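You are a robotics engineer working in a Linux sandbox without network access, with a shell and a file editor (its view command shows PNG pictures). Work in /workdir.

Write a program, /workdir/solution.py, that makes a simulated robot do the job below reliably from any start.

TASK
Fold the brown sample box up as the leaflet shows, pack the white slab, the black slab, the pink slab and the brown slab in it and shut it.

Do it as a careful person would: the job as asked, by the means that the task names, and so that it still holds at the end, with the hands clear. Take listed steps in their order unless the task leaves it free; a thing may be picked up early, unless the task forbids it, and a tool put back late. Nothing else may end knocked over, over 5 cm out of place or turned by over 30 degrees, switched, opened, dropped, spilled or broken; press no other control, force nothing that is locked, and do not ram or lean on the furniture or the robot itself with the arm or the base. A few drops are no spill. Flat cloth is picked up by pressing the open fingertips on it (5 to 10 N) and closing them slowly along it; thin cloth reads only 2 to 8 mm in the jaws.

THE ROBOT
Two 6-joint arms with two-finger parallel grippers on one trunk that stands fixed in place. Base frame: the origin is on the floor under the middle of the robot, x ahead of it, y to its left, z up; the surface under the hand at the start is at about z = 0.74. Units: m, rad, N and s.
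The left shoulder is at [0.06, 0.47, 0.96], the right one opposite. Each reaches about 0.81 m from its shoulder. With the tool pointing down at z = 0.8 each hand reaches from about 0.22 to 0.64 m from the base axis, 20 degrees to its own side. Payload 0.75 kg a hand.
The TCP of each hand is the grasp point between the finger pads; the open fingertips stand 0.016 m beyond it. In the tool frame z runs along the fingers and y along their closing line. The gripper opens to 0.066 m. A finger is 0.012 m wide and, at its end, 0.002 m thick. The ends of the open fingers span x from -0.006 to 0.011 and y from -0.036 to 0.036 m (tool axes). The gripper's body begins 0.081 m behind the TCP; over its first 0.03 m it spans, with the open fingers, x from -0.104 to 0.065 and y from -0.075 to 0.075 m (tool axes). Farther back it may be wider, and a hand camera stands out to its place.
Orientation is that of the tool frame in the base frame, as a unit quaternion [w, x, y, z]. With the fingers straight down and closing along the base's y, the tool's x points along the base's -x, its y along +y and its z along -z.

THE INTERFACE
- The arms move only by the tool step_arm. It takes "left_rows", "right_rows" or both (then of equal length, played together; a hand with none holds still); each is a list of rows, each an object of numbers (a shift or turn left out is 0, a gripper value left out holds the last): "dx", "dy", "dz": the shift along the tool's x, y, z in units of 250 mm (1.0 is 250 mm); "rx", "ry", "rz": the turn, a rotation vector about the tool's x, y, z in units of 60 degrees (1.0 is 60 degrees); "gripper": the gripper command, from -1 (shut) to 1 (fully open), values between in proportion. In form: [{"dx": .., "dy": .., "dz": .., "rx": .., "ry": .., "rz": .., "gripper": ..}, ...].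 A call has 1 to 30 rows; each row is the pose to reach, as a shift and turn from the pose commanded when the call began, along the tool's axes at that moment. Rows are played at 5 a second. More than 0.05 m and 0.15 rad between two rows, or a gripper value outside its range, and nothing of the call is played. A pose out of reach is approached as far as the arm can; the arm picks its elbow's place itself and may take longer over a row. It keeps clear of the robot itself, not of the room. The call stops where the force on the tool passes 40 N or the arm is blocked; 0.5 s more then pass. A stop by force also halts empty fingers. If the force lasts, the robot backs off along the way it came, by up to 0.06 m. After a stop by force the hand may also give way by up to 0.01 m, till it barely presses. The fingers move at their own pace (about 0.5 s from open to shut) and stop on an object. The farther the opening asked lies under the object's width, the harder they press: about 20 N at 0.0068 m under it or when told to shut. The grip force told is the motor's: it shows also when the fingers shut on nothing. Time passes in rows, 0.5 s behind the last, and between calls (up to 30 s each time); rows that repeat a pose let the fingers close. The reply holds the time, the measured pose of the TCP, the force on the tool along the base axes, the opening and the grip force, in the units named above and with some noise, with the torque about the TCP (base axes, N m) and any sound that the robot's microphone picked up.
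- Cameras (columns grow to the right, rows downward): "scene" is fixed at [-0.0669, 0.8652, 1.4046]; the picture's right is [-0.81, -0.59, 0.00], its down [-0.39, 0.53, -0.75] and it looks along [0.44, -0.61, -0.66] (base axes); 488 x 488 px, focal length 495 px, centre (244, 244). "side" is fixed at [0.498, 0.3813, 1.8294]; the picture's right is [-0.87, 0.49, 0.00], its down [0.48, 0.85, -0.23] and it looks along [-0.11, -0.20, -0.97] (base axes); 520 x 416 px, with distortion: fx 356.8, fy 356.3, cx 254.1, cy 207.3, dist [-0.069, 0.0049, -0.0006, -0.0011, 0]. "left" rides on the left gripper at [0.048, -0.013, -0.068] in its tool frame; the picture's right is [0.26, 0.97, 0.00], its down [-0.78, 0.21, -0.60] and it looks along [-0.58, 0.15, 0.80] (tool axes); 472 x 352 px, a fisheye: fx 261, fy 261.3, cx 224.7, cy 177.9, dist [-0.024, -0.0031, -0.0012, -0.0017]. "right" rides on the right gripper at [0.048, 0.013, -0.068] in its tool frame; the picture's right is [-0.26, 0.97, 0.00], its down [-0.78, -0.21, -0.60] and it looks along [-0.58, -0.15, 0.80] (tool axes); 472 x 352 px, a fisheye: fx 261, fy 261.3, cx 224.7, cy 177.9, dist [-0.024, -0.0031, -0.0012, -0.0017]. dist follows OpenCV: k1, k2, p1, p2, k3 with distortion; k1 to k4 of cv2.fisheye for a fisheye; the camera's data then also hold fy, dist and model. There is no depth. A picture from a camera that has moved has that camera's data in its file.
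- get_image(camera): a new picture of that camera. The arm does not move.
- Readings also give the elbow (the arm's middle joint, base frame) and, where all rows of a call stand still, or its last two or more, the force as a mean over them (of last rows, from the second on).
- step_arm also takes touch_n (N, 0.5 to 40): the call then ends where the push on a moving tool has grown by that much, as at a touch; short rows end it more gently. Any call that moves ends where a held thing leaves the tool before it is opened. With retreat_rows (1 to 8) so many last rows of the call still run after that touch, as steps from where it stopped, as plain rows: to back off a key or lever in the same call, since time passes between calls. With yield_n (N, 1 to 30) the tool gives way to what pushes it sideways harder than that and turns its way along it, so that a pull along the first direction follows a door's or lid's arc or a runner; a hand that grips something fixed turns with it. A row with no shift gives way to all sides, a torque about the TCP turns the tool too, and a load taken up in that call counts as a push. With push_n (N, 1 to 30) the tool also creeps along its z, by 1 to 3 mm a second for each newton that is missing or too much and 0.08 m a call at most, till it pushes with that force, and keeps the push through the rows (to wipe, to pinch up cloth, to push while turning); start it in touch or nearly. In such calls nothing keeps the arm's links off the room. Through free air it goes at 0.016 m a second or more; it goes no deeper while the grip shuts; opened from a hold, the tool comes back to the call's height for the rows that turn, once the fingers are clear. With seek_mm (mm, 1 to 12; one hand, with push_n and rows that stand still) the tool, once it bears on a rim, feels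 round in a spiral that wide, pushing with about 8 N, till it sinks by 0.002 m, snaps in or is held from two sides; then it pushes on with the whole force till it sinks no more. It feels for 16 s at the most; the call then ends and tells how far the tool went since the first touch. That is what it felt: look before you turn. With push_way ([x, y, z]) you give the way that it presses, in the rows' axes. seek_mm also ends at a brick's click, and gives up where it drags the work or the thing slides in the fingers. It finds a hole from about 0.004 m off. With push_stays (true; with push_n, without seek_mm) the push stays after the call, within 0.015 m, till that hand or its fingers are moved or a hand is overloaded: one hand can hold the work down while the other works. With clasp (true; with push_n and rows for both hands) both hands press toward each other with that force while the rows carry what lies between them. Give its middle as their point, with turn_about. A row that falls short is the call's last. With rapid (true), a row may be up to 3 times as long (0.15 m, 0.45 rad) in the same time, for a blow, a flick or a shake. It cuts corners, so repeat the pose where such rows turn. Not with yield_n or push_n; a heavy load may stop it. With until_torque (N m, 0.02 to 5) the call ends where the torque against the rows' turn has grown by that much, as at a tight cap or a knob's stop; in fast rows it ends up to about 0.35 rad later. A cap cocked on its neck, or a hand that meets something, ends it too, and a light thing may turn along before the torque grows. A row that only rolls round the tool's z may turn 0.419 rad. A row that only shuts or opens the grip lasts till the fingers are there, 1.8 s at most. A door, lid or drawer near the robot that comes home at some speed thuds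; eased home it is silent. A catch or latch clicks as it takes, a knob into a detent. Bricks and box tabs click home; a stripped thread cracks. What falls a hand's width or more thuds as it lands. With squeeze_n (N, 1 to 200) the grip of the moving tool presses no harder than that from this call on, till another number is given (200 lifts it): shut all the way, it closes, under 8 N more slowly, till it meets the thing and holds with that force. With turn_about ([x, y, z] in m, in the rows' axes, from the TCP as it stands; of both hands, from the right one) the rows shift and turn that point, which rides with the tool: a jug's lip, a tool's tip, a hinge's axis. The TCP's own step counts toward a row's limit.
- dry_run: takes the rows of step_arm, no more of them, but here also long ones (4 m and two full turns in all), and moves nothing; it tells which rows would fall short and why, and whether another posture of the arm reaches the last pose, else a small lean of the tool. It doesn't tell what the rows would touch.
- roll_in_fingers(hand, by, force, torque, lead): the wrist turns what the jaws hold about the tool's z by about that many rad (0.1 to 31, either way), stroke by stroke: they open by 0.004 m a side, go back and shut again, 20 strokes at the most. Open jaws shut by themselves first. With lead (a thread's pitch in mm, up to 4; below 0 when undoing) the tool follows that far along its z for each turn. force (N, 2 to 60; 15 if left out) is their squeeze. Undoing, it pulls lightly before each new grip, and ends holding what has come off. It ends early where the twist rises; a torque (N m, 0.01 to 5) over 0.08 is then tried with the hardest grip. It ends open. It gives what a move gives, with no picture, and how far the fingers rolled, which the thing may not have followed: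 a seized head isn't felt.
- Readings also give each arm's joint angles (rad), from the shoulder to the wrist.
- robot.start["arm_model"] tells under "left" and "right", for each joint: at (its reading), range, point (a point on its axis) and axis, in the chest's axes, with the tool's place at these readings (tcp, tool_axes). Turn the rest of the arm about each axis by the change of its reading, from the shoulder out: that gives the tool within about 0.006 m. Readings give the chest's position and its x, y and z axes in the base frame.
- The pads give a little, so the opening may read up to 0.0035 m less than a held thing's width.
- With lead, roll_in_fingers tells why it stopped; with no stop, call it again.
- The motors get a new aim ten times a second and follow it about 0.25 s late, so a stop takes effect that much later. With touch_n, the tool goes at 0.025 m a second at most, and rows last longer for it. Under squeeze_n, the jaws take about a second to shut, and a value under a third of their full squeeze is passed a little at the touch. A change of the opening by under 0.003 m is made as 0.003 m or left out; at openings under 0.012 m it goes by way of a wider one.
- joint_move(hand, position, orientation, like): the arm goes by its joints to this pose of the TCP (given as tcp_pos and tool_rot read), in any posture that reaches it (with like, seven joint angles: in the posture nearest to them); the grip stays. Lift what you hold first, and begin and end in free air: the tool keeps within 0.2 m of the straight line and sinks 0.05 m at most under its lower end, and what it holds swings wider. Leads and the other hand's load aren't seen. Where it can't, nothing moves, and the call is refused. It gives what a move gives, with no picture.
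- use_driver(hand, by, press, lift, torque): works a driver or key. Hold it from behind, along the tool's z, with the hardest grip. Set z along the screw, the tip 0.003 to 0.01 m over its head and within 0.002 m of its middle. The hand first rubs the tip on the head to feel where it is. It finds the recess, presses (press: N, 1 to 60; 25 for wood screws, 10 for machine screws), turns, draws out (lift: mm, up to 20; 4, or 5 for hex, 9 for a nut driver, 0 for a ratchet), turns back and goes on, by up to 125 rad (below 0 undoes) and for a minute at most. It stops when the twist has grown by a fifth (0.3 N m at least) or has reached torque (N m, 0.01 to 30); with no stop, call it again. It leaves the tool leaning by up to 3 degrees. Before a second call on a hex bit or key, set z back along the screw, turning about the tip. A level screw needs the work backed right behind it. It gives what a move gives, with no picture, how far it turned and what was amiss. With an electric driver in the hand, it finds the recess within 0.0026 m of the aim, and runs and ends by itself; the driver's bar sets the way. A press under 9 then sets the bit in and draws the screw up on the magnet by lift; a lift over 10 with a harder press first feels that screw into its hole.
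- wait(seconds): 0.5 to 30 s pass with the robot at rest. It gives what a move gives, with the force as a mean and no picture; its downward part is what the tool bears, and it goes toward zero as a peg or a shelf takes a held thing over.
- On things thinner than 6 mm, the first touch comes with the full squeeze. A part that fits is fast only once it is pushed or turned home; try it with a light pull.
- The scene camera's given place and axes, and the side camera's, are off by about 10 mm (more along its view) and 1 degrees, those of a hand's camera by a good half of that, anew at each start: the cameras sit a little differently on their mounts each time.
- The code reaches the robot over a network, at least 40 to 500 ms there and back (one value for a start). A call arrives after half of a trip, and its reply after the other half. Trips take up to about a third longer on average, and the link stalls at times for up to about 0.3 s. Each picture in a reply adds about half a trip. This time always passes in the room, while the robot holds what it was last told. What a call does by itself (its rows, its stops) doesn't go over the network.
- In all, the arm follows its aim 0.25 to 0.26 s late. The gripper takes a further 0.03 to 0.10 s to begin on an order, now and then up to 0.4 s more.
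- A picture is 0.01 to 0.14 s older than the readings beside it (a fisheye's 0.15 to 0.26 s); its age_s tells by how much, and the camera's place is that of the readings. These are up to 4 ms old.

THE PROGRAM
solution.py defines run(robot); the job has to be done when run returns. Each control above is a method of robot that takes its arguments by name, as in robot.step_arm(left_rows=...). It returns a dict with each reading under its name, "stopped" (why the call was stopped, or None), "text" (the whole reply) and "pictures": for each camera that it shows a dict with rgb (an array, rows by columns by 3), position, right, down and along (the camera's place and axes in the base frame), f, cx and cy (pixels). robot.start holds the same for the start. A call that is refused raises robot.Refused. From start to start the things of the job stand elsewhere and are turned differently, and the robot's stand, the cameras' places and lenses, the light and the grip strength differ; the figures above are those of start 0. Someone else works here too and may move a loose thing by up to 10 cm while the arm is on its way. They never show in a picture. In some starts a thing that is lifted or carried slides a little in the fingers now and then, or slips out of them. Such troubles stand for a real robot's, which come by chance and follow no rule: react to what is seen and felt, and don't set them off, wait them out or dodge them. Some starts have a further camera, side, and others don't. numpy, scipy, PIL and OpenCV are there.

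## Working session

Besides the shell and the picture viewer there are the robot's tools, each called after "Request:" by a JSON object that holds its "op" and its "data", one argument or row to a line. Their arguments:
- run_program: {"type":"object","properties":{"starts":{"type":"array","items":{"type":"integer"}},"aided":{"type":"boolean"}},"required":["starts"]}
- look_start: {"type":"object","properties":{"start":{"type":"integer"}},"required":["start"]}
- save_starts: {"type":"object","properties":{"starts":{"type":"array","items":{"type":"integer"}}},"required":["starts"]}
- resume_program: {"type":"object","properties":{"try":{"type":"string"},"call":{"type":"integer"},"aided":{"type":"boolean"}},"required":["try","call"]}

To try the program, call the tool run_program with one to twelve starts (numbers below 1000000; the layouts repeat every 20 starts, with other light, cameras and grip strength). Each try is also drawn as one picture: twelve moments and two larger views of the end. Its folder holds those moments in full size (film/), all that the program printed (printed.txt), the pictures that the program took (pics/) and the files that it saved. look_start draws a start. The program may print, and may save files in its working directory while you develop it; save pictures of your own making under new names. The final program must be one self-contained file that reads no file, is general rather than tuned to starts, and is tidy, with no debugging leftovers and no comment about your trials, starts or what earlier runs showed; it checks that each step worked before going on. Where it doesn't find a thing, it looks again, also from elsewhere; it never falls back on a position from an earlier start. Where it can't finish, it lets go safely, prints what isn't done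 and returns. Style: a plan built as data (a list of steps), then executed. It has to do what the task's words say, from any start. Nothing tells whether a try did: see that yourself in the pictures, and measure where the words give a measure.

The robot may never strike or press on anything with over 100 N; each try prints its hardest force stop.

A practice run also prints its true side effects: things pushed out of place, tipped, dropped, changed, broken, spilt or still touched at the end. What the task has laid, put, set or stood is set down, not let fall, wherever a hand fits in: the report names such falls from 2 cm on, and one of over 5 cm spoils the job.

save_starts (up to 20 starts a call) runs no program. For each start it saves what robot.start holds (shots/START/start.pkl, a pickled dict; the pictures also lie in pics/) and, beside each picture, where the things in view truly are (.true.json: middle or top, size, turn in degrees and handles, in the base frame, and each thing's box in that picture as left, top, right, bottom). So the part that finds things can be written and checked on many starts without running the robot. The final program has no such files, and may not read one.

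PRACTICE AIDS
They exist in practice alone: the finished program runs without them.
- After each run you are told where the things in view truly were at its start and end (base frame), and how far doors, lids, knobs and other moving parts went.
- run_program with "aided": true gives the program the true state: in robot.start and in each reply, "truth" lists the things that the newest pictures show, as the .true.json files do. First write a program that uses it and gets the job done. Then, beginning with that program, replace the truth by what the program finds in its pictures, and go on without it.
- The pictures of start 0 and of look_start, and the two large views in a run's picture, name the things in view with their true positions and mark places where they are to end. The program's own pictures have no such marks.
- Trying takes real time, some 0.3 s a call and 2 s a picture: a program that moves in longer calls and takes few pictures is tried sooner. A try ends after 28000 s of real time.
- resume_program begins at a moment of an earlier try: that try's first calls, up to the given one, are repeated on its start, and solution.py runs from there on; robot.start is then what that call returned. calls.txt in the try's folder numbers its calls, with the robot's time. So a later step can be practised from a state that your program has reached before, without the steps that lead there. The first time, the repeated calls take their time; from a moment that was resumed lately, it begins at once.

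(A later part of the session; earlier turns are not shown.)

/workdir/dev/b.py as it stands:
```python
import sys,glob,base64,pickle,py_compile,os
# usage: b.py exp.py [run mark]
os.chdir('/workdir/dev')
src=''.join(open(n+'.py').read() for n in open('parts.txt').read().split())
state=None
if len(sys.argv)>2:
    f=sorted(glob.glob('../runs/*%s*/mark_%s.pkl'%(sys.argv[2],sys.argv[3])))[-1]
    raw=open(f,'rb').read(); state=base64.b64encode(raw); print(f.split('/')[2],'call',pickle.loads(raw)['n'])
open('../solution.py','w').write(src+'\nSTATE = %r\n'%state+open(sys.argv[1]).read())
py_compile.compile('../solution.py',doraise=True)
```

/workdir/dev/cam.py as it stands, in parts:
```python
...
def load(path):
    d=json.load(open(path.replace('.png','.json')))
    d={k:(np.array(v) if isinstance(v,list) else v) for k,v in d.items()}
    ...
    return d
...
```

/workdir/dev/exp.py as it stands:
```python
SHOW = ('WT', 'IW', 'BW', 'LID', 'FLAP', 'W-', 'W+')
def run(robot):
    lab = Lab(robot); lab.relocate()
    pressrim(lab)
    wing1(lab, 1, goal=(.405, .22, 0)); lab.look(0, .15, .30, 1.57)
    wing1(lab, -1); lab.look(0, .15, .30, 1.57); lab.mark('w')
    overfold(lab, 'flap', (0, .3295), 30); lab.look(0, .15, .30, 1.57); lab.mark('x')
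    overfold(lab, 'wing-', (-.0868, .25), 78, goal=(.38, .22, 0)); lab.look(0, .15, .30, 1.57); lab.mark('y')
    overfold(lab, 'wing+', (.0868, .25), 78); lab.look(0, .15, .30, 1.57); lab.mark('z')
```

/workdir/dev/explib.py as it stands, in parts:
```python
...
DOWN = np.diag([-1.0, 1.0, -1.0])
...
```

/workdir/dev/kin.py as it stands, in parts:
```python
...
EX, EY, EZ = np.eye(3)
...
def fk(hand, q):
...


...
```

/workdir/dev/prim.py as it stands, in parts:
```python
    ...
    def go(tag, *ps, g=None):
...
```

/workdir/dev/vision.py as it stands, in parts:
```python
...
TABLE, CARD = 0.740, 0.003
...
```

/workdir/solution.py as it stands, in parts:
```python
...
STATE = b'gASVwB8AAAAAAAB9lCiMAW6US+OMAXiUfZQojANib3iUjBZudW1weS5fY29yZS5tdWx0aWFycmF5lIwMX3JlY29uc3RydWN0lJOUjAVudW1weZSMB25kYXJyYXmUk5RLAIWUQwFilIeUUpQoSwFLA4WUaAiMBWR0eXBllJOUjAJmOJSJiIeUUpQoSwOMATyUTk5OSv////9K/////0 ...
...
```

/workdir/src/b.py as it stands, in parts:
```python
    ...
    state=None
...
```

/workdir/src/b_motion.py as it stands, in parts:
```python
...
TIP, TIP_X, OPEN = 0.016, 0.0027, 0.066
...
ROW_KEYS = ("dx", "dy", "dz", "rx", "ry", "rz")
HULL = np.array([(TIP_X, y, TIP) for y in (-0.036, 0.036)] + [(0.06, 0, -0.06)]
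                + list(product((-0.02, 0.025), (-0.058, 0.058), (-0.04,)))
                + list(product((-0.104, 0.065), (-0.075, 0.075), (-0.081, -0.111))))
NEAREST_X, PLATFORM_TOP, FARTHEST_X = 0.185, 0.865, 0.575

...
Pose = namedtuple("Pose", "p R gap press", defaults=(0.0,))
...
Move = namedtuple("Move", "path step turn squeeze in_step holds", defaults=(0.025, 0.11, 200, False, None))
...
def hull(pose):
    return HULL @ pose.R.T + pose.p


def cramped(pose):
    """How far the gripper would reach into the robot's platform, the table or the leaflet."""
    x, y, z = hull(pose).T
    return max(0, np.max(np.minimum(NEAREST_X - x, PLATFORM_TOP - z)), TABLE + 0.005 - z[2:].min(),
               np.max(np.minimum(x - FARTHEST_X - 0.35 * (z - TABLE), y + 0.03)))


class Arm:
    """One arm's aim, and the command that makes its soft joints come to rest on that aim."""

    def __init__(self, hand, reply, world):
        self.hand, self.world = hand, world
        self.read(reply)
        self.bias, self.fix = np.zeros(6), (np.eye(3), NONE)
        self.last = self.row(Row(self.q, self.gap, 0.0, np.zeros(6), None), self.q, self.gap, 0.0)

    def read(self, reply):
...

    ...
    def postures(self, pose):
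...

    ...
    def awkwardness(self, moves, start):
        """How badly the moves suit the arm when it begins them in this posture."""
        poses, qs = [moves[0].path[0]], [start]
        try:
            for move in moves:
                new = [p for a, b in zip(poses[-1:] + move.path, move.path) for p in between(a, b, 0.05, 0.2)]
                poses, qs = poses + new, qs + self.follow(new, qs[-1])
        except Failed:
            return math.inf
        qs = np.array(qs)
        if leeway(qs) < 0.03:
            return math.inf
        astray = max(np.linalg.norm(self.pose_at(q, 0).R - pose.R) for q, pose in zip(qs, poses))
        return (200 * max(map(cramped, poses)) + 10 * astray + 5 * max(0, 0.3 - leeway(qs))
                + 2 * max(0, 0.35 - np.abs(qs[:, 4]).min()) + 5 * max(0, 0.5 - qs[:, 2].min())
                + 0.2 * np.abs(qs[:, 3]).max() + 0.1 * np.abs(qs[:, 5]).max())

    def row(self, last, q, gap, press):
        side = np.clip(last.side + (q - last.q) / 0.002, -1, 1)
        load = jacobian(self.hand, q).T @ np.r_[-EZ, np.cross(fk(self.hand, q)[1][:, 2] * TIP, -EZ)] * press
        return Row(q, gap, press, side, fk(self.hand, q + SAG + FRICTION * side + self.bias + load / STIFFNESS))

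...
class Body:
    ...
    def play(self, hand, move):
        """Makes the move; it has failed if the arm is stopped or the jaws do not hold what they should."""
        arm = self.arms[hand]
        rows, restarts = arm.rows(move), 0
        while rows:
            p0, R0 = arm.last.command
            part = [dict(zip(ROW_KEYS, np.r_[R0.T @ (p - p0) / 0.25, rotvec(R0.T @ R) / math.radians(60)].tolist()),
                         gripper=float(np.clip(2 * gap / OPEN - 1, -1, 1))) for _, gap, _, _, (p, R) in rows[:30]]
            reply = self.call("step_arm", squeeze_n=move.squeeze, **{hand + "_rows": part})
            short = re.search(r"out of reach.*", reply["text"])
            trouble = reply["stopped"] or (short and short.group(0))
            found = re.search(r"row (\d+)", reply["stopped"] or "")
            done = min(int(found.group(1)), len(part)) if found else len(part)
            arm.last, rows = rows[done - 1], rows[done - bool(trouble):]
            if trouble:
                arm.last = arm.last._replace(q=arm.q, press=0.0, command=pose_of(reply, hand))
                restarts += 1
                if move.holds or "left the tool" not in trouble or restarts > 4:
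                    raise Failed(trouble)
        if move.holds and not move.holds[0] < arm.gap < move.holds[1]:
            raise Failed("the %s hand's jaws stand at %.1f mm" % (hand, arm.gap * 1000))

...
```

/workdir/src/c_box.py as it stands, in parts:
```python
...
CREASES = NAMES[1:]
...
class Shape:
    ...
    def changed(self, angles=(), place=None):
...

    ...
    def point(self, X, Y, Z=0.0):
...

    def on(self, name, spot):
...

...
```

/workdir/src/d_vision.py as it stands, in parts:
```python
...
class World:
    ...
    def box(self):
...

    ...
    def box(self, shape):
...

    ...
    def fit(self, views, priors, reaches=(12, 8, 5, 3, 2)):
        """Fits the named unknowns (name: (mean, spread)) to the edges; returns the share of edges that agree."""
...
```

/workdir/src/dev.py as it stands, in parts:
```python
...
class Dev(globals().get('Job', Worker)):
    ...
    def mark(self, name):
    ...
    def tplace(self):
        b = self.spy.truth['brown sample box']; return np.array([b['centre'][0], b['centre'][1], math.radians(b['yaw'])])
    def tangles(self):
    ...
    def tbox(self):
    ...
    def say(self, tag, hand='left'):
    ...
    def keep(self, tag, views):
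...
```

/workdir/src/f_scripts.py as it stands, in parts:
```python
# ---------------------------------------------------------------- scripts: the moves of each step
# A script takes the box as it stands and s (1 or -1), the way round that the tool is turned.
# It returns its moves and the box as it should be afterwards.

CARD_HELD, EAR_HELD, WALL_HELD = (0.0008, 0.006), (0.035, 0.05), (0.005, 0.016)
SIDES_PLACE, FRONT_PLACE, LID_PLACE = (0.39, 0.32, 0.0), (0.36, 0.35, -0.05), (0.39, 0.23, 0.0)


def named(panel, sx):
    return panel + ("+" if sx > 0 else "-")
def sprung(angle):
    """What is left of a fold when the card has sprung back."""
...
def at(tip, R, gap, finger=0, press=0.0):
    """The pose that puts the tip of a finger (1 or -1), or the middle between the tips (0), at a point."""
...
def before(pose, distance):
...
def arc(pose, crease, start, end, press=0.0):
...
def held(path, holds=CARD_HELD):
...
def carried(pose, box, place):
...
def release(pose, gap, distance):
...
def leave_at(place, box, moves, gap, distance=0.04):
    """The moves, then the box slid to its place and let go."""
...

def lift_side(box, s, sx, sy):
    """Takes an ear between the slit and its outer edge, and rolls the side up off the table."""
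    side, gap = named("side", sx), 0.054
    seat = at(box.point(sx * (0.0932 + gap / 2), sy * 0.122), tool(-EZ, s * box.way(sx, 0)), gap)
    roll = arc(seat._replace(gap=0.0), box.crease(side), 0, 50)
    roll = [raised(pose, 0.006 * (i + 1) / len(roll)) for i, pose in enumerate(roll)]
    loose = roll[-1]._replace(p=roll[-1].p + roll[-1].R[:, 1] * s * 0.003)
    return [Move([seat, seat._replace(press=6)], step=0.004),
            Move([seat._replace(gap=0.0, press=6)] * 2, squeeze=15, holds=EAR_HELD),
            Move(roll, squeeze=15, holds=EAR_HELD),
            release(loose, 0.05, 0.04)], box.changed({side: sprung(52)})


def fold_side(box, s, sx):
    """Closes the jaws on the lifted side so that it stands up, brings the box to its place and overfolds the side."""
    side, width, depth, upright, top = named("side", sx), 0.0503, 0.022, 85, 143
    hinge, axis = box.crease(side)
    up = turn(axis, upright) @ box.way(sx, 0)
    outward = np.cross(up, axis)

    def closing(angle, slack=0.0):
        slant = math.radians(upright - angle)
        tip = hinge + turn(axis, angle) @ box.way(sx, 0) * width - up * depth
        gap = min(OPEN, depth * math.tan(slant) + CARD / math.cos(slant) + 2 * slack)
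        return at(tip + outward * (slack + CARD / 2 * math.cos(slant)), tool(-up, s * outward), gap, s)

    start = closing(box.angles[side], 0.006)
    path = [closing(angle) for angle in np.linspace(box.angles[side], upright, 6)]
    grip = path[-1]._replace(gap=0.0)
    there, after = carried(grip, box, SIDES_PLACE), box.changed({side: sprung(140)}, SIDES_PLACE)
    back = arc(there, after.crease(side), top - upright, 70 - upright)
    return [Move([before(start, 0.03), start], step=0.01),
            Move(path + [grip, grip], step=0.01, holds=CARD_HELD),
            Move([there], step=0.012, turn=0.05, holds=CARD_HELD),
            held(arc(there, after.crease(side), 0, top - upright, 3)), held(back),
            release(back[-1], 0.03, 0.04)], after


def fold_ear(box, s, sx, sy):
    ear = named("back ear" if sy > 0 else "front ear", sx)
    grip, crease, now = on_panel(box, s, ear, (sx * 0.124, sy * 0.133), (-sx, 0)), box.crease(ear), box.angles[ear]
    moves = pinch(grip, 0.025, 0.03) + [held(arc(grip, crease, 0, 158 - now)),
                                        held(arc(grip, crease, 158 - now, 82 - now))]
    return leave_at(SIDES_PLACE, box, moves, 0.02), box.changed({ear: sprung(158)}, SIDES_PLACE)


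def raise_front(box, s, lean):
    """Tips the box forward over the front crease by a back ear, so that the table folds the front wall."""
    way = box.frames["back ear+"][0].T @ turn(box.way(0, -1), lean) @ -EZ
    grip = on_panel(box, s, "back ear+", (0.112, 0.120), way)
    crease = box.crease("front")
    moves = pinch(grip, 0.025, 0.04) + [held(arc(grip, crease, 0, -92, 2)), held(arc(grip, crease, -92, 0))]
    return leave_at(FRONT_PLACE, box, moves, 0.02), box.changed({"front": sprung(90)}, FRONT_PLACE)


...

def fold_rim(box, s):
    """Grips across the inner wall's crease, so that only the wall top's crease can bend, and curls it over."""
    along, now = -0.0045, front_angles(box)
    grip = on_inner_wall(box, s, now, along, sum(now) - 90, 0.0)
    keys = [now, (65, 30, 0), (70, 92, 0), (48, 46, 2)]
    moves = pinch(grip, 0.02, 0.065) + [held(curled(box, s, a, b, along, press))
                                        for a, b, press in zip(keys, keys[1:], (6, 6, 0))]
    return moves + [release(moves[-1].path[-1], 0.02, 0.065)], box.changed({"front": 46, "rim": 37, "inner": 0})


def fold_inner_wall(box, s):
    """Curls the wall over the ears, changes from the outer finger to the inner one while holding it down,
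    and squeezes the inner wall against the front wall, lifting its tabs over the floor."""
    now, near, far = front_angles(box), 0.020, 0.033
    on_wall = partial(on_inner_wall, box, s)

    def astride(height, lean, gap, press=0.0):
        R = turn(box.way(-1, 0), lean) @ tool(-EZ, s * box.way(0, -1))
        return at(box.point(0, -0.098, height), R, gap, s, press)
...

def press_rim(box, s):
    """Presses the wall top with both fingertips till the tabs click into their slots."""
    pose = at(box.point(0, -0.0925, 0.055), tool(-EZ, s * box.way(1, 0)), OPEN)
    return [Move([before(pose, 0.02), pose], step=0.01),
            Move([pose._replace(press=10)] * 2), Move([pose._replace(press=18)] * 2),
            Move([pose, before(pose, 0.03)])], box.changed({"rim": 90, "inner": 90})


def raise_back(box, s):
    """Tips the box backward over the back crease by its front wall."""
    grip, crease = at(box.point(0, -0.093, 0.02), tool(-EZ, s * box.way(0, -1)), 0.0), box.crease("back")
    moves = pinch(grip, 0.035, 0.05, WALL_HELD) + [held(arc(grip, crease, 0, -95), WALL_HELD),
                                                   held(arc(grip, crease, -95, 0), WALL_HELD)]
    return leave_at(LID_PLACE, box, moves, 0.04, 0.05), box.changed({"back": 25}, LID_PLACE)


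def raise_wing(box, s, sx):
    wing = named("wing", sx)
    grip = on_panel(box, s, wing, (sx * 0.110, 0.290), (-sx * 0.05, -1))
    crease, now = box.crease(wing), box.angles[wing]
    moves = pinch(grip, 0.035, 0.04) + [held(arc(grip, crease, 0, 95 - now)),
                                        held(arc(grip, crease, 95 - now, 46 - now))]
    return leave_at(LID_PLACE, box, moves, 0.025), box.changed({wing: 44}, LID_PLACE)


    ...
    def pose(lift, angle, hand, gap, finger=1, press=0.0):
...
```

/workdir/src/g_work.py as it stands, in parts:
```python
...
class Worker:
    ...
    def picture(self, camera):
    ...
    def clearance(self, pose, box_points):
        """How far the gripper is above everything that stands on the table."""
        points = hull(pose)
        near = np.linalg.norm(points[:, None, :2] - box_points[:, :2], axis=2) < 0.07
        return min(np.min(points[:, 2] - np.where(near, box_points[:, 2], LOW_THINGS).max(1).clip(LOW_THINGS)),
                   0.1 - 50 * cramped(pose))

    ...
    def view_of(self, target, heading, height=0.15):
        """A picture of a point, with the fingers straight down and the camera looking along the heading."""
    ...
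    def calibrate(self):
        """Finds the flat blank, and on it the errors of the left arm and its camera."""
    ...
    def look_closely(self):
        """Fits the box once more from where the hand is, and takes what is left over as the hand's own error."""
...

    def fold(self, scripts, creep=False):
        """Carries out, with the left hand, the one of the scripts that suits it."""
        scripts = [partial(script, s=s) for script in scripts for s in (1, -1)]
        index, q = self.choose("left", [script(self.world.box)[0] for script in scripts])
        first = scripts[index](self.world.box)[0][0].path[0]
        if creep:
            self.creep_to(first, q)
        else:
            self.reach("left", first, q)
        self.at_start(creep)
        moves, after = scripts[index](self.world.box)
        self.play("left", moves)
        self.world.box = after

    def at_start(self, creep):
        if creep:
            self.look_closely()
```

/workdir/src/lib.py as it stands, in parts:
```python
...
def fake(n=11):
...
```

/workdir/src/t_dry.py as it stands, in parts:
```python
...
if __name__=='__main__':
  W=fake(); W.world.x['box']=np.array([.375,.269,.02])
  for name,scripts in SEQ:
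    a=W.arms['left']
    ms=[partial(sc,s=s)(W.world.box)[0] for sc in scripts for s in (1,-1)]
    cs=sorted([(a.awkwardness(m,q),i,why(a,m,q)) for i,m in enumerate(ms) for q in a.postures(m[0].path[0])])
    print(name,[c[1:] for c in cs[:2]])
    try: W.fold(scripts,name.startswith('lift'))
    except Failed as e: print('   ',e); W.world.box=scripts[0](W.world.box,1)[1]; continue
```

```bash
cd /workdir/src; python3 - <<'E'
import re
s=open('b_motion.py').read()
s=s.replace('''HULL = np.array([(TIP_X, y, TIP) for y in (-0.036, 0.036)] + [(0.06, 0, -0.06)]
                + list(product((-0.02, 0.025), (-0.058, 0.058), (-0.04,)))
                + list(product((-0.104, 0.065), (-0.075, 0.075), (-0.081, -0.111))))
''','''FINGERS = np.array([(TIP_X, y, TIP) for y in (-0.003, 0.003)] + list(product((-0.02, 0.025), (-0.021, 0.021), [-0.04])))
GRIPPER = np.array([(0.06, 0, -0.06)] + list(product((-0.104, 0.065), (-0.075, 0.075), (-0.081, -0.111))))
''')
s=s.replace('''    return HULL @ pose.R.T + pose.p''','''    """Points round the gripper, the two fingertips first."""
    return np.vstack([FINGERS + np.sign(FINGERS) * EY * pose.gap / 2, GRIPPER]) @ pose.R.T + pose.p''')
s=s.replace("TABLE + 0.005 - z[2:].min()","TABLE + 0.003 - z[2:].min()")
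open('b_motion.py','w').write(s)
s=open('f_scripts.py').read()
s=s.replace('''SIDES_PLACE, FRONT_PLACE, LID_PLACE = (0.39, 0.32, 0.0), (0.36, 0.35, -0.05), (0.39, 0.23, 0.0)
''','')
s=s.replace('''# A script takes the box as it stands and s (1 or -1), the way round that the tool is turned.
''','''# A script takes the box as it stands, s (1 or -1: which way round the tool is), and the place to leave the box at.
''')
for n in ('lift_side','fold_side','fold_ear','raise_front','fold_rim','fold_inner_wall','press_rim','raise_back','raise_wing','overfold'):
    s=re.sub(r'def %s\(box, s'%n,'def %s(box, s, place'%n,s)
s=s.replace('''    there, after = carried(grip, box, SIDES_PLACE), box.changed({side: sprung(140)}, SIDES_PLACE)
    back = arc(there, after.crease(side), top - upright, 70 - upright)
    return [Move([before(start, 0.03), start], step=0.01),
            Move(path + [grip, grip], step=0.01, holds=CARD_HELD),
            Move([there], step=0.012, turn=0.05, holds=CARD_HELD),
            held(arc(there, after.crease(side), 0, top - upright, 3)), held(back),
            release(back[-1], 0.03, 0.04)], after
''','''    moved = box.changed(place=SIDE_PLACE[sx])
    there, crease = carried(grip, box, moved.place), moved.crease(side)
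    moves = [Move([before(start, 0.03), start], step=0.01),
             Move(path + [grip, grip], step=0.01, holds=CARD_HELD),
             Move([there], step=0.012, turn=0.05, holds=CARD_HELD),
             held(arc(there, crease, 0, top - upright, 3)), held(arc(there, crease, top - upright, 73 - upright))]
    return leave_at(place, moved, moves, 0.03), box.changed({side: sprung(140)}, place)
''')
s=s.replace('SIDES_PLACE','place').replace('FRONT_PLACE','place').replace('LID_PLACE','place')
s=s.replace('''WALL_HELD = (0.0008, 0.006), (0.035, 0.05), (0.005, 0.016)
''','''WALL_HELD = (0.0008, 0.006), (0.035, 0.05), (0.005, 0.016)
SIDE_PLACE = {-1: (0.405, 0.33, 0.0), 1: (0.37, 0.33, 0.0)}
FRONT_PLACE = (0.36, 0.35, -0.05)
LID_PLACE = {-1: (0.405, 0.23, 0.0), 1: (0.385, 0.23, 0.0)}
''')
open('f_scripts.py','w').write(s)
s=open('g_work.py').read()
s=s.replace('def fold(self, scripts, creep=False):','def fold(self, scripts, place, creep=False):').replace('partial(script, s=s) for','partial(script, s=s, place=place) for')
open('g_work.py','w').write(s)
s=open('t_dry.py').read()
s=s.replace('for name,scripts in SEQ:','for k,(name,_,scripts,_) in enumerate(SEQ):\n    place=SEQ[min(k+1,len(SEQ)-1)][1]').replace('partial(sc,s=s)','partial(sc,s=s,place=place)').replace("W.fold(scripts,","W.fold(scripts,place,").replace("(W.world.box,1)","(W.world.box,1,place)")
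open('t_dry.py','w').write(s)
E
cat > x_seq.py <<'E'
P=partial
def over(k,v): return lambda A: A[k]>v
SEQ=[]
for sx in (-1,1):
    SEQ+=[('lift%+d'%sx,SIDE_PLACE[sx],[P(lift_side,sx=sx,sy=sy) for sy in (1,-1)],over(named('side',sx),15)),('side%+d'%sx,SIDE_PLACE[sx],[P(fold_side,sx=sx)],over(named('side',sx),60))]
SEQ+=[('ear%+d%+d'%(sx,sy),SIDE_PLACE[sx],[P(fold_ear,sx=sx,sy=sy)],over(named('back ear' if sy>0 else 'front ear',sx),70)) for sx,sy in ((1,-1),(1,1),(-1,-1),(-1,1))]
SEQ+=[('front',FRONT_PLACE,[P(raise_front,lean=l) for l in (30,40,50)],over('front',33)),('rim',FRONT_PLACE,[fold_rim],over('rim',25)),('inner',FRONT_PLACE,[fold_inner_wall],over('inner',80)),
      ('press',FRONT_PLACE,[press_rim],over('rim',86)),('back',FRONT_PLACE,[raise_back],over('back',15))]
SEQ+=[('lw%+d'%sx,LID_PLACE[sx],[P(raise_wing,sx=sx)],over(named('wing',sx),33)) for sx in (1,-1)]
SEQ+=[('flap',LID_PLACE[1],[P(overfold,name='flap',spot=(0,.3295),slope=30)],over('flap',80))]+[('wing%+d'%sx,LID_PLACE[sx],[P(overfold,name=named('wing',sx),spot=(sx*.0868,.25),slope=78)],over(named('wing',sx),84)) for sx in (-1,1)]
E
python3 t_dry.py | cut -c1-130
```

```text
lift-1 [(3, 'c1.0 cr3@0 as0@3 lee19 q4 37 q3 -31..0'), (2, 'c1.3 cr4@0 as0@3 lee20 q4 37 q3 -30..0')]
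side-1 [(1, 'c3.4 cr14@5 as0@4 lee20 q4 15 q3 -14..50'), (0, 'cinf cr14@5 as0@3 lee-18 q4 14 q3 -193..-128')]
lift+1 [(2, 'c0.5 cr0@0 as0@3 lee23 q4 24 q3 0..105'), (1, 'c1.1 cr0@0 as1@2 lee30 q4 2 q3 -5..0')]
side+1 [(0, 'c0.9 cr0@0 as0@0 lee27 q4 13 q3 -5..141'), (0, 'cinf cr0@0 as0@4 lee-146 q4 13 q3 174..321')]
ear+1-1 [(0, 'c0.3 cr0@0 as0@2 lee16 q4 75 q3 -9..-7'), (1, 'c2.1 cr0@0 as0@3 lee2 q4 75 q3 170..172')]
ear+1+1 [(1, 'c0.5 cr1@5 as0@3 lee29 q4 70 q3 -3..0'), (0, 'cinf cr0@0 as0@2 lee-5 q4 69 q3 176..179')]
ear-1-1 [(0, 'c0.4 cr0@0 as0@3 lee23 q4 21 q3 26..40'), (1, 'c2.6 cr8@2 as0@2 lee22 q4 21 q3 -152..-139')]
ear-1+1 [(1, 'c1.3 cr0@0 as1@4 lee18 q4 1 q3 2..40'), (0, 'cinf cr23@5 as1@2 lee-14 q4 1 q3 2..37')]
front [(5, 'c1.0 cr0@0 as0@2 lee12 q4 26 q3 -104..23'), (3, 'c2.1 cr0@0 as0@3 lee4 q4 12 q3 -113..37')]
rim [(1, 'c0.4 cr0@0 as0@3 lee18 q4 33 q3 -87..26'), (0, 'cinf cr0@0 as0@3 lee-93 q4 33 q3 -268..-153')]
inner [(1, 'c0.4 cr0@0 as0@4 lee30 q4 32 q3 -81..15'), (0, 'cinf cr0@0 as0@2 lee-86 q4 32 q3 -261..-164')]
press [(0, 'c0.1 cr0@0 as0@0 lee50 q4 44 q3 0..0'), (1, 'c0.2 cr0@0 as0@0 lee51 q4 44 q3 0..0')]
back [(1, 'c0.8 cr0@0 as0@3 lee11 q4 38 q3 -59..0'), (0, 'cinf cr0@0 as0@2 lee-63 q4 37 q3 -238..-180')]
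lw+1 [(0, 'c0.4 cr0@0 as0@2 lee18 q4 88 q3 -52..-49'), (0, 'c1.8 cr0@0 as0@3 lee4 q4 88 q3 127..130')]
lw-1 [(1, 'c0.3 cr0@0 as0@3 lee38 q4 80 q3 -43..-37'), (0, 'c4.3 cr18@2 as0@2 lee17 q4 81 q3 136..143')]
flap [(0, 'c0.3 cr0@0 as0@7 lee29 q4 31 q3 -30..60'), (0, 'cinf cr0@0 as0@3 lee-73 q4 31 q3 149..240')]
wing-1 [(1, 'c0.3 cr0@0 as0@3 lee18 q4 29 q3 0..41'), (0, 'c0.4 cr0@0 as0@0 lee18 q4 29 q3 0..41')]
wing+1 [(0, 'c1.0 cr0@0 as0@5 lee30 q4 2 q3 0..28'), (1, 'c1.2 cr0@0 as0@5 lee30 q4 2 q3 0..28')]
```

```bash
cd /workdir/src; python3 - <<'E'
s=open('x_seq.py').read()
s=s.replace('''SEQ=[]
for sx in (-1,1):
    SEQ+=[('lift%+d'%sx,SIDE_PLACE[sx],''','''def sequence(first):
  SEQ=[]
  for sx in (first,-first):
    SEQ+=[('lift%+d'%sx,None,''')
s=s.replace('\nSEQ+=','\n  SEQ+=').replace("((1,-1),(1,1),(-1,-1),(-1,1))","((-first,-1),(-first,1),(first,-1),(first,1))")+'  return SEQ\n'
open('x_seq.py','w').write(s)
s=open('t_dry.py').read()
s=s.replace("  W=fake();","  SEQ=sequence(1); W=fake();").replace("place=SEQ[min(k+1,len(SEQ)-1)][1]","place=SEQ[min(k+1,len(SEQ)-1)][1] or SEQ[k][1]")
open('t_dry.py','w').write(s)
E
cat > t_first.py <<'E'
from lib import *
from t_dry import why
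import json,glob
exec(open('x_seq.py').read())
for n in range(20):
    b=[t for f in glob.glob(f'../shots/{n}/pics/*.true.json') for t in json.load(open(f))['things'] if t['name']=='brown sample box'][0]
    W=fake(n); a=W.arms['left']; box=W.world.box.changed(place=(*b['centre'][:2],np.radians(b['yaw']))); out=[]
    for sx in (-1,1):
        c=lambda ms: min([a.awkwardness(m,q) for m in ms for q in a.postures(m[0].path[0])],default=99)
        out.append([c([lift_side(box,s,None,sx,sy)[0] for s in (1,-1)]) for sy in (1,-1)]+[c([fold_side(box.changed({named('side',sx):22}),s,SIDE_PLACE[sx],sx)[0] for s in (1,-1)])])
    print(n,(box.place*[1000,1000,57.3]).round(),np.array(out[0]),np.array(out[1]))
E
python3 t_first.py
```

```text
0 [430. 306.   2.] [0.2 0.4 0.5] [4.8 5.9 5.5]
1 [377. 180.   2.] [2.1 1.4 2.4] [0.7 inf 0.9]
2 [391. 263.  -1.] [0.2 0.2 0.5] [2.3 0.8 0.9]
3 [413. 290.   6.] [0.2 0.3 0.5] [2.6 5.3 3.4]
4 [288. 194.  -6.] [11.2 14.  13.9] [0.9 0.4 0.9]
5 [466. 305.  33.] [0.2 4.8 0.5] [ 3.  99.  17.2]
6 [363. 173.  17.] [5.8 1.1 5.8] [0.5 3.1 0.9]
7 [316. 169.  10.] [12.2  6.1  8.8] [0.5 0.8 0.9]
8 [350. 343.  21.] [11.6  0.2  7.3] [2.6 1.4 0.9]
9 [429. 303.  32.] [4.1 0.8 0.5] [ 0.5 22.4  9.9]
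10 [408. 190. -11.] [0.2 2.1 0.5] [ 8.1 99.   2.6]
11 [375. 269.   1.] [1.9 1.  2.6] [2.4 0.5 0.9]
12 [359. 355. -24.] [0.2 7.9 7.5] [5.2 2.9 0.9]
13 [404. 228.  -4.] [0.2 0.8 0.5] [3.5 1.6 0.9]
14 [361. 110. -11.] [1.1 inf 7.1] [ 0.7 99.   1.7]
15 [339. 214.  31.] [13.2  0.3  7.3] [0.5 3.3 0.9]
16 [405. 224.  20.] [5.5 1.1 0.5] [0.5 inf 4.7]
17 [385. 203.  14.] [5.8 1.  2.2] [0.5 5.7 0.9]
18 [454. 138.  37.] [ 0.3 99.   0.5] [ 0.3 99.  14.8]
19 [346. 166.  -5.] [5.8 6.5 7.3] [0.8 1.5 0.9]
```

```bash
cd /workdir/src; cat > x_run.py <<'E'
exec(SEQ_SRC)
def survey(W, name):
    box = W.world.box
    Y = .2 if name.startswith(('lw', 'flap', 'wing')) else .1 if name == 'back' else -.04 if name in ('front', 'rim', 'inner', 'press') else 0
    views = []
    for h in HEADINGS:
        try: views.append(W.view_of(box.point(0, Y, .02 + (.05 if Y > .15 else 0)), math.radians(h)))
        except Failed as e: print('view', h, e)
    W.keep(name, views)
    t = W.tbox(); W.world.box = t
    q = W.world.fit(views, {'box': (t.place, (.002, .002, .015)), **{k: (W.world.x[k].copy(), .03) for k in CREASES}}, (5, 3, 2))
    W.say('%s q%.2f d%s' % (name, q, (W.world.x['box'] - t.place) * [1000, 1000, 57]))
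    W.world.box = t.changed(place=W.world.x['box'])
def standoff(W, creep):
    if creep: W.look_closely()
    else: W.keep('standoff', [W.picture('left')])
def folding(W, begin=None, end=None):
    W.at_start = partial(standoff, W)
    if not STATE:
        W.go('right', [Pose(np.array([.33, -.33, 1.02]), DOWN, OPEN)])
        print('calib %.2f' % W.calibrate(), W.world.x['left'] * 1000); W.tbox()
    SEQ = sequence(1 if W.gauge[0][0] < .39 else -1); names = [s[0] for s in SEQ]
    for k in range(names.index(begin) if begin else 0, names.index(end) + 1 if end else len(SEQ)):
        name, place, scripts, done = SEQ[k]
        place = SEQ[min(k + 1, len(SEQ) - 1)][1] or place
        for attempt in range(3):
            if done(W.world.box.angles): break
            W.verbose = name in VERBOSE
            try: W.fold(scripts, place, name.startswith('lift'))
            except Failed as e: print('  FAILED', name, str(e)[-150:])
            survey(W, name)
        else:
            if not done(W.world.box.angles): return False
        W.mark(name)
    return True
E
cat > mk.sh <<'E'
#!/bin/bash
# mk.sh 'python body' [run mark]
cd /workdir/src
{ cat x_seq.py; tail -n +2 x_run.py; echo "$1"; } > x_exp.py
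python3 b.py x_exp.py $2 $3
E
chmod +x mk.sh; ./mk.sh '
HEADINGS=(-135,-45,45,135); VERBOSE=("front","inner")
def run(robot):
    W=Dev(robot); folding(W)
'
```

```text
(no output)
```

Request:
{"op": "run_program", "data": {
  "starts": [11],
  "aided": true
}}

```text
start 11: the program ran to its end; ended at 162 s after 86 calls; force stops 0; side effects: none; picture: runs/030_start11/film.png
truly, at the start (base frame, m): brown sample box middle [0.375, 0.269, 0.741], turned 1.0 degrees; white slab middle [0.456, -0.212, 0.759], turned 10.0 degrees; brown sample box inside top [0.375, 0.271, 0.743], turned 1.0 degrees; black slab middle [0.545, -0.199, 0.759], turned 5.0 degrees; pink slab middle [0.441, -0.108, 0.759], turned 7.0 degrees; brown slab middle [0.53, -0.095, 0.759], turned 12.0 degrees; sample job board middle [0.493, -0.154, 0.744], turned 8.0 degrees; brown sample box inner wall middle [0.379, 0.09, 0.741], turned to 0.0 degrees (shut 90.0, open 0.0); brown sample box front wall middle [0.378, 0.147, 0.741], turned to -0.0 degrees (shut 90.0, open 0.0); brown sample box left side middle [0.257, 0.266, 0.741], turned to 0.0 degrees (shut 90.0, open 0.0); brown sample box wall top middle [0.378, 0.118, 0.741], turned to -0.0 degrees (shut 90.0, open 0.0); brown sample box left front ear middle [0.261, 0.144, 0.741], turned to -0.0 degrees (shut 90.0, open 0.0); brown sample box right side middle [0.492, 0.272, 0.741], turned to 0.0 degrees (shut 90.0, open 0.0); brown sample box right front ear middle [0.495, 0.15, 0.741], turned to -0.0 degrees (shut 90.0, open 0.0); brown sample box back wall middle [0.371, 0.391, 0.741], turned to -0.0 degrees (shut 90.0, open 0.0); brown sample box left back ear middle [0.255, 0.388, 0.741], turned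 to 0.0 degrees (shut 90.0, open 0.0)
truly, at the end (base frame, m): brown sample box middle [0.393, 0.261, 0.742], turned 4.0 degrees; white slab middle [0.456, -0.212, 0.759], turned 10.0 degrees; brown sample box inside top [0.393, 0.263, 0.743], turned 4.0 degrees; black slab middle [0.545, -0.199, 0.759], turned 5.0 degrees; pink slab middle [0.441, -0.108, 0.759], turned 7.0 degrees; brown slab middle [0.53, -0.095, 0.759], turned 12.0 degrees; brown sample box right front ear middle [0.517, 0.146, 0.742], turned to 0.0 degrees (shut 90.0, open 0.0); brown sample box front wall middle [0.4, 0.139, 0.742], turned to 0.0 degrees (shut 90.0, open 0.0); brown sample box right side middle [0.51, 0.268, 0.742], turned to 0.0 degrees (shut 90.0, open 0.0); brown sample box wall top middle [0.402, 0.11, 0.742], turned to 0.0 degrees (shut 90.0, open 0.0); brown sample box inner wall middle [0.404, 0.082, 0.742], turned to 0.0 degrees (shut 90.0, open 0.0); brown sample box left front ear middle [0.283, 0.132, 0.742], turned to 0.0 degrees (shut 90.0, open 0.0); brown sample box left side middle [0.276, 0.254, 0.742], turned to 0.0 degrees (shut 90.0, open 0.0); brown sample box right back ear middle [0.502, 0.39, 0.742], turned to 0.0 degrees (shut 90.0, open 0.0); brown sample box back wall middle [0.385, 0.383, 0.742], turned to -0.0 degrees (shut 90.0, open 0.0); box leaflet middle [0.74, 0.236, 0.873], turned -92.0 degrees
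truly, parts that move: brown sample box inner wall turns from 90 (shut) to 0 (open) degrees: 0 at the start, 0 to 0 on the way, 0 at the end; brown sample box front wall turns from 90 (shut) to 0 (open) degrees: -0 at the start, -0 to -0 on the way, 0 at the end; brown sample box left side turns from 90 (shut) to 0 (open) degrees: 0 at the start, 0 to 0 on the way, 0 at the end; brown sample box wall top turns from 90 (shut) to 0 (open) degrees: -0 at the start, -0 to -0 on the way, 0 at the end; brown sample box left front ear turns from 90 (shut) to 0 (open) degrees: -0 at the start, -0 to -0 on the way, 0 at the end; brown sample box right side turns from 90 (shut) to 0 (open) degrees: 0 at the start, 0 to 0.1 on the way, 0 at the end; brown sample box right front ear turns from 90 (shut) to 0 (open) degrees: -0 at the start, -0 to -0 on the way, 0 at the end; brown sample box back wall turns from 90 (shut) to 0 (open) degrees: -0 at the start, -0 to -0 on the way, -0 at the end
calib 0.83 [-0.1 -3.1 -3.6 35.6 33.2 -9.2  0.1 -0.4 -2.8]
  FAILED lift+1 stopped in row 3 (left hand): the held thing left the tool; the commanded pose is now the measured one
lift+1 q0.83 d[ 0.3 -0.1  0.1] | box 383,266 y2 
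  FAILED lift+1 the left hand's jaws stand at 0.0 mm
lift+1 q0.85 d[ 0.6 -0.1 -0.3] | box 388,264 y3 
  FAILED lift+1 the left hand's jaws stand at 0.0 mm
lift+1 q0.85 d[ 0.6  0.2 -0.8] | box 393,261 y4
```

```bash
cd /workdir/src; python3 - <<'E'
s=open('f_scripts.py').read()
s=s.replace('def lift_side(box, s, place, sx, sy):','def lift_side(box, s, place, sx):').replace('(0.0932 + gap / 2), sy * 0.122)','(0.0932 + gap / 2), 0.122)').replace('Takes an ear between','Takes a back ear between')
s=s.replace('def fold_side(box, s, place, sx):','def fold_side(box, s, place, sx, along):').replace('''    hinge, axis = box.crease(side)
    up =''','''    hinge, axis = box.on("base", (sx * 0.0915, along)), box.crease(side)[1]
    up =''')
open('f_scripts.py','w').write(s)
s=open('b_motion.py').read()
s=s.replace("np.max(np.minimum(x - FARTHEST_X - 0.35 * (z - TABLE), y + 0.03)))","np.max(np.minimum(x - FARTHEST_X - 0.35 * (z - TABLE), y + 0.03)) / 2)")
open('b_motion.py','w').write(s)
s=open('g_work.py').read()
s=s.replace('''        arm = self.arms[hand]
        options = [(arm.awkwardness(moves, q), i, q)
                   for i, moves in enumerate(scripts) for q in arm.postures(moves[0].path[0])]
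        cost, index, q = min(options, key=lambda option: option[0], default=(math.inf, None, None))
        if cost > 8:''','''        cost, index, q = self.arms[hand].easiest(scripts)
        if cost > 8:''')
s=s.replace('''    def at_start(''','''    def easier_side(self):
        def effort(sx):
            lifted = self.world.box.changed({named("side", sx): 22})
            return sum(self.arms["left"].easiest([script(s)[0] for s in (1, -1)])[0] for script in (
                partial(lift_side, lifted, place=None, sx=sx),
                partial(fold_side, lifted, place=SIDE_PLACE[sx], sx=sx, along=0.03)))
        return min((1, -1), key=effort)

    def at_start(''')
open('g_work.py','w').write(s)
s=open('b_motion.py').read()
s=s.replace('''    def row(self, last''','''    def easiest(self, scripts):
        """The awkwardness, index and first posture of the list of moves that suits the arm best."""
        options = [(self.awkwardness(moves, q), i, q)
                   for i, moves in enumerate(scripts) for q in self.postures(moves[0].path[0])]
        return min(options, key=lambda option: option[0], default=(math.inf, None, None))

    def row(self, last''')
open('b_motion.py','w').write(s)
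s=open('x_seq.py').read()
s=s.replace("[P(lift_side,sx=sx,sy=sy) for sy in (1,-1)]","[P(lift_side,sx=sx)]").replace("[P(fold_side,sx=sx)]","[P(fold_side,sx=sx,along=y) for y in (0,.04,-.04)]")
open('x_seq.py','w').write(s)
s=open('x_run.py').read()
s=s.replace("W.tbox()\n    SEQ = sequence(1 if W.gauge[0][0] < .39 else -1)","W.tbox(); W.first = W.easier_side()\n    W.KEEP = ('first',); SEQ = sequence(W.first)")
open('x_run.py','w').write(s)
E
cat > t_first.py <<'E'
from lib import *
import json,glob
for n in range(20):
    b=[t for f in glob.glob(f'../shots/{n}/pics/*.true.json') for t in json.load(open(f))['things'] if t['name']=='brown sample box'][0]
    W=fake(n); a=W.arms['left']; box=W.world.box=W.world.box.changed(place=(*b['centre'][:2],np.radians(b['yaw']))); sx=W.easier_side()
    print(n,sx,'%.1f'%a.easiest([lift_side(box,s,None,sx)[0] for s in (1,-1)])[0],'%.1f'%a.easiest([fold_side(box.changed({named('side',sx):22}),s,SIDE_PLACE[sx],sx,y)[0] for s in (1,-1) for y in (0,.04,-.04)])[0],end=' | ')
E
python3 t_first.py; ./mk.sh '
HEADINGS=(-135,-45,45,135); VERBOSE=("front","inner")
def run(robot):
    W=Dev(robot); folding(W)
'
```

```text
0 -1 0.2 0.3 | 1 1 0.7 0.9 | 2 -1 0.2 0.3 | 3 -1 0.2 0.3 | 4 1 0.9 0.7 | 5 -1 0.2 0.3 | 6 1 0.5 0.7 | 7 1 0.5 0.7 | 8 1 2.6 0.7 | 9 1 0.5 3.2 | 10 -1 0.2 0.5 | 11 -1 1.9 2.3 | 12 -1 0.2 7.5 | 13 -1 0.2 0.3 | 14 1 0.7 1.7 | 15 1 0.5 0.7 | 16 1 0.5 2.8 | 17 1 0.5 0.9 | 18 -1 0.3 0.4 | 19 1 0.8 0.8 | 
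```

Request:
{"op": "run_program", "data": {
  "starts": [11],
  "aided": true
}}

```text
start 11: the program ran to its end; ended at 131 s after 80 calls; force stops 0; side effects: none; picture: runs/031_start11/film.png
truly, at the start (base frame, m): brown sample box middle [0.375, 0.269, 0.741], turned 1.0 degrees; white slab middle [0.456, -0.212, 0.759], turned 10.0 degrees; brown sample box inside top [0.375, 0.271, 0.743], turned 1.0 degrees; black slab middle [0.545, -0.199, 0.759], turned 5.0 degrees; pink slab middle [0.441, -0.108, 0.759], turned 7.0 degrees; brown slab middle [0.53, -0.095, 0.759], turned 12.0 degrees; sample job board middle [0.493, -0.154, 0.744], turned 8.0 degrees; brown sample box inner wall middle [0.379, 0.09, 0.741], turned to 0.0 degrees (shut 90.0, open 0.0); brown sample box front wall middle [0.378, 0.147, 0.741], turned to -0.0 degrees (shut 90.0, open 0.0); brown sample box left side middle [0.257, 0.266, 0.741], turned to 0.0 degrees (shut 90.0, open 0.0); brown sample box wall top middle [0.378, 0.118, 0.741], turned to -0.0 degrees (shut 90.0, open 0.0); brown sample box left front ear middle [0.261, 0.144, 0.741], turned to -0.0 degrees (shut 90.0, open 0.0); brown sample box right side middle [0.492, 0.272, 0.741], turned to 0.0 degrees (shut 90.0, open 0.0); brown sample box right front ear middle [0.495, 0.15, 0.741], turned to -0.0 degrees (shut 90.0, open 0.0); brown sample box back wall middle [0.371, 0.391, 0.741], turned to -0.0 degrees (shut 90.0, open 0.0); brown sample box left back ear middle [0.255, 0.388, 0.741], turned to 0.0 degrees (shut 90.0, open 0.0)
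truly, at the end (base frame, m): brown sample box middle [0.375, 0.269, 0.741], turned 1.0 degrees; white slab middle [0.456, -0.212, 0.759], turned 10.0 degrees; brown sample box inside top [0.375, 0.271, 0.743], turned 1.0 degrees; black slab middle [0.545, -0.199, 0.759], turned 5.0 degrees; pink slab middle [0.441, -0.108, 0.759], turned 7.0 degrees; brown slab middle [0.53, -0.095, 0.759], turned 12.0 degrees; brown sample box right front ear middle [0.495, 0.15, 0.741], turned to -0.0 degrees (shut 90.0, open 0.0); brown sample box front wall middle [0.378, 0.147, 0.741], turned to -0.0 degrees (shut 90.0, open 0.0); brown sample box right side middle [0.492, 0.272, 0.741], turned to 0.0 degrees (shut 90.0, open 0.0); brown sample box wall top middle [0.378, 0.118, 0.741], turned to -0.0 degrees (shut 90.0, open 0.0); brown sample box inner wall middle [0.379, 0.09, 0.741], turned to 0.0 degrees (shut 90.0, open 0.0); brown sample box left front ear middle [0.261, 0.144, 0.741], turned to -0.0 degrees (shut 90.0, open 0.0); brown sample box left side middle [0.257, 0.266, 0.741], turned to 0.0 degrees (shut 90.0, open 0.0); brown sample box right back ear middle [0.488, 0.394, 0.741], turned to 0.0 degrees (shut 90.0, open 0.0); brown sample box back wall middle [0.371, 0.391, 0.741], turned to -0.0 degrees (shut 90.0, open 0.0); box leaflet middle [0.74, 0.236, 0.873], turned -92.0 degrees
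truly, parts that move: brown sample box inner wall turns from 90 (shut) to 0 (open) degrees: 0 at the start, 0 to 0 on the way, 0 at the end; brown sample box front wall turns from 90 (shut) to 0 (open) degrees: -0 at the start, -0 to -0 on the way, -0 at the end; brown sample box left side turns from 90 (shut) to 0 (open) degrees: 0 at the start, 0 to 0 on the way, 0 at the end; brown sample box wall top turns from 90 (shut) to 0 (open) degrees: -0 at the start, -0 to -0 on the way, -0 at the end; brown sample box left front ear turns from 90 (shut) to 0 (open) degrees: -0 at the start, -0 to -0 on the way, -0 at the end; brown sample box right side turns from 90 (shut) to 0 (open) degrees: 0 at the start, 0 to 0 on the way, 0 at the end; brown sample box right front ear turns from 90 (shut) to 0 (open) degrees: -0 at the start, -0 to -0 on the way, -0 at the end; brown sample box back wall turns from 90 (shut) to 0 (open) degrees: -0 at the start, -0 to -0 on the way, -0 at the end
calib 0.82 [ 0.  -2.9 -5.5 34.8 34.9 -7.9  0.1 -0.4 -3.4]
  FAILED lift-1 out of reach, approached as far as the arm can: row 2 (row 2: the arm would meet the robot's body; short by 0.005 m and 0.017 rad)
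lift-1 q0.84 d[-0.3 -0.   0.1] | box 375,269 y1 
  FAILED lift-1 out of reach, approached as far as the arm can: row 2 (row 2: the arm would meet the robot's body; short by 0.006 m and 0.0 rad)
lift-1 q0.84 d[-0.2  0.2 -0. ] | box 375,269 y1 
  FAILED lift-1 out of reach, approached as far as the arm can: row 2 (row 2: the arm would meet the robot's body; short by 0.005 m and 0.017 rad)
lift-1 q0.85 d[-0.3  0.3 -0. ] | box 375,269 y1
```

```bash
cd /workdir/src; python3 - <<'E'
s=open('b_motion.py').read()
a=s.index('def cramped(pose):'); b=s.index('class Arm:')
s=s[:a]+'''def on_platform(pose):
    """How far the gripper would reach into the robot's own platform."""
    x, _, z = hull(pose).T
    return max(0, np.max(np.minimum(NEAREST_X - x, PLATFORM_TOP - z)))


def cramped(pose):
    """How far the gripper would reach into the table, or into where the leaflet may stand."""
    x, y, z = hull(pose).T
    return max(0, TABLE + 0.003 - z[2:].min(), np.max(np.minimum(x - FARTHEST_X - 0.35 * (z - TABLE), y + 0.03)))


'''+s[b:]
s=s.replace('''        return (200 * max(map(cramped, poses)) + 10 * astray''','''        barred = max(on_platform(Pose(*fk(self.hand, q), pose.gap)) for q, pose in zip(qs, poses))
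        return (2000 * barred + 100 * max(map(cramped, poses)) + 10 * astray''')
s=s.replace("NEAREST_X, PLATFORM_TOP, FARTHEST_X = 0.185, 0.865","NEAREST_X, PLATFORM_TOP, FARTHEST_X = 0.188, 0.868")
open('b_motion.py','w').write(s)
s=open('g_work.py').read()
s=s.replace("0.1 - 50 * cramped(pose))","0.1 - 50 * max(cramped(pose), on_platform(pose)))")
open('g_work.py','w').write(s)
E
python3 t_first.py; python3 t_dry.py | cut -c1-62;  ./mk.sh '
HEADINGS=(-135,-45,45,135); VERBOSE=("front","inner")
def run(robot):
    W=Dev(robot); folding(W)
'
```

```text
0 -1 0.2 0.3 | 1 1 0.7 0.9 | 2 -1 0.2 0.3 | 3 -1 0.2 0.3 | 4 1 0.9 0.7 | 5 -1 0.2 0.3 | 6 1 0.5 0.7 | 7 1 0.5 0.7 | 8 1 2.6 0.7 | 9 1 0.5 3.2 | 10 -1 0.2 0.5 | 11 1 2.4 0.7 | 12 1 3.0 0.7 | 13 -1 0.2 0.3 | 14 1 0.7 1.7 | 15 1 0.5 0.7 | 16 1 0.5 2.8 | 17 1 0.5 0.9 | 18 -1 1.9 0.4 | 19 1 0.8 0.8 | lift+1 [(1, 'c2.4 cr0@0 as6@2 lee33 q4 1 q3 -27..0'), (0, 'c2.
side+1 [(4, 'c0.7 cr0@0 as0@4 lee23 q4 16 q3 -6..130'), (0, 'c
lift-1 [(1, 'c26.7 cr0@0 as0@2 lee23 q4 15 q3 -2..0'), (0, 'c2
    the left hand has no room to work there
side-1 [(5, 'c35.4 cr0@0 as0@3 lee18 q4 19 q3 -17..38'), (1, '
    the left hand has no room to work there
ear-1-1 [(0, 'c1.5 cr0@0 as0@3 lee23 q4 21 q3 26..40'), (1, 'c
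ear-1+1 [(1, 'c2.4 cr0@0 as1@2 lee18 q4 1 q3 2..40'), (0, 'cin
ear+1-1 [(0, 'c0.3 cr0@0 as0@2 lee16 q4 75 q3 -9..-7'), (1, 'c
ear+1+1 [(1, 'c0.2 cr0@0 as0@3 lee29 q4 69 q3 -3..0'), (0, 'ci
front [(5, 'c1.0 cr0@0 as0@2 lee12 q4 26 q3 -104..23'), (3, 'c
rim [(1, 'c0.4 cr0@0 as0@3 lee18 q4 33 q3 -87..26'), (0, 'cinf
inner [(1, 'c0.4 cr0@0 as0@4 lee30 q4 32 q3 -81..15'), (0, 'ci
press [(0, 'c0.1 cr0@0 as0@0 lee50 q4 44 q3 0..0'), (1, 'c0.2 
back [(1, 'c0.8 cr0@0 as0@3 lee11 q4 38 q3 -59..0'), (0, 'cinf
lw+1 [(0, 'c0.4 cr0@0 as0@2 lee18 q4 88 q3 -52..-49'), (0, 'c1
lw-1 [(1, 'c0.3 cr0@0 as0@3 lee38 q4 80 q3 -43..-37'), (0, 'c4
flap [(0, 'c0.3 cr0@0 as0@7 lee29 q4 31 q3 -30..60'), (0, 'cin
wing-1 [(1, 'c0.3 cr0@0 as0@3 lee18 q4 29 q3 0..41'), (0, 'c0.
wing+1 [(0, 'c1.0 cr0@0 as0@5 lee30 q4 2 q3 0..28'), (1, 'c1.2
```

```bash
cd /workdir/src; sed -i "s/('lift%+d'%sx,None,/('lift%+d'%sx,SIDE_PLACE[-1],/" x_seq.py; sed -i 's/SIDE_PLACE = {-1: (0.405, 0.33, 0.0)/SIDE_PLACE = {-1: (0.412, 0.33, 0.0)/' f_scripts.py; python3 t_dry.py | cut -c1-62 | head -8;  ./mk.sh '
HEADINGS=(-135,-45,45,135); VERBOSE=("front","inner")
def run(robot):
    W=Dev(robot); folding(W)
'
```

```text
lift+1 [(1, 'c2.4 cr0@0 as6@2 lee33 q4 1 q3 -27..0'), (0, 'c2.
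side+1 [(4, 'c0.9 cr2@5 as0@4 lee17 q4 16 q3 -6..130'), (0, 'c
lift-1 [(1, 'c0.2 cr0@0 as0@2 lee30 q4 20 q3 -2..0'), (0, 'c0.
side-1 [(5, 'c0.3 cr0@0 as0@4 lee17 q4 19 q3 -17..37'), (1, 'c
ear-1-1 [(0, 'c0.4 cr0@0 as0@3 lee25 q4 21 q3 26..39'), (1, 'c
ear-1+1 [(1, 'c1.2 cr0@0 as0@2 lee20 q4 1 q3 2..39'), (0, 'cin
ear+1-1 [(0, 'c0.3 cr0@0 as0@2 lee16 q4 75 q3 -9..-7'), (1, 'c
ear+1+1 [(1, 'c0.2 cr0@0 as0@3 lee29 q4 69 q3 -3..0'), (0, 'ci
```

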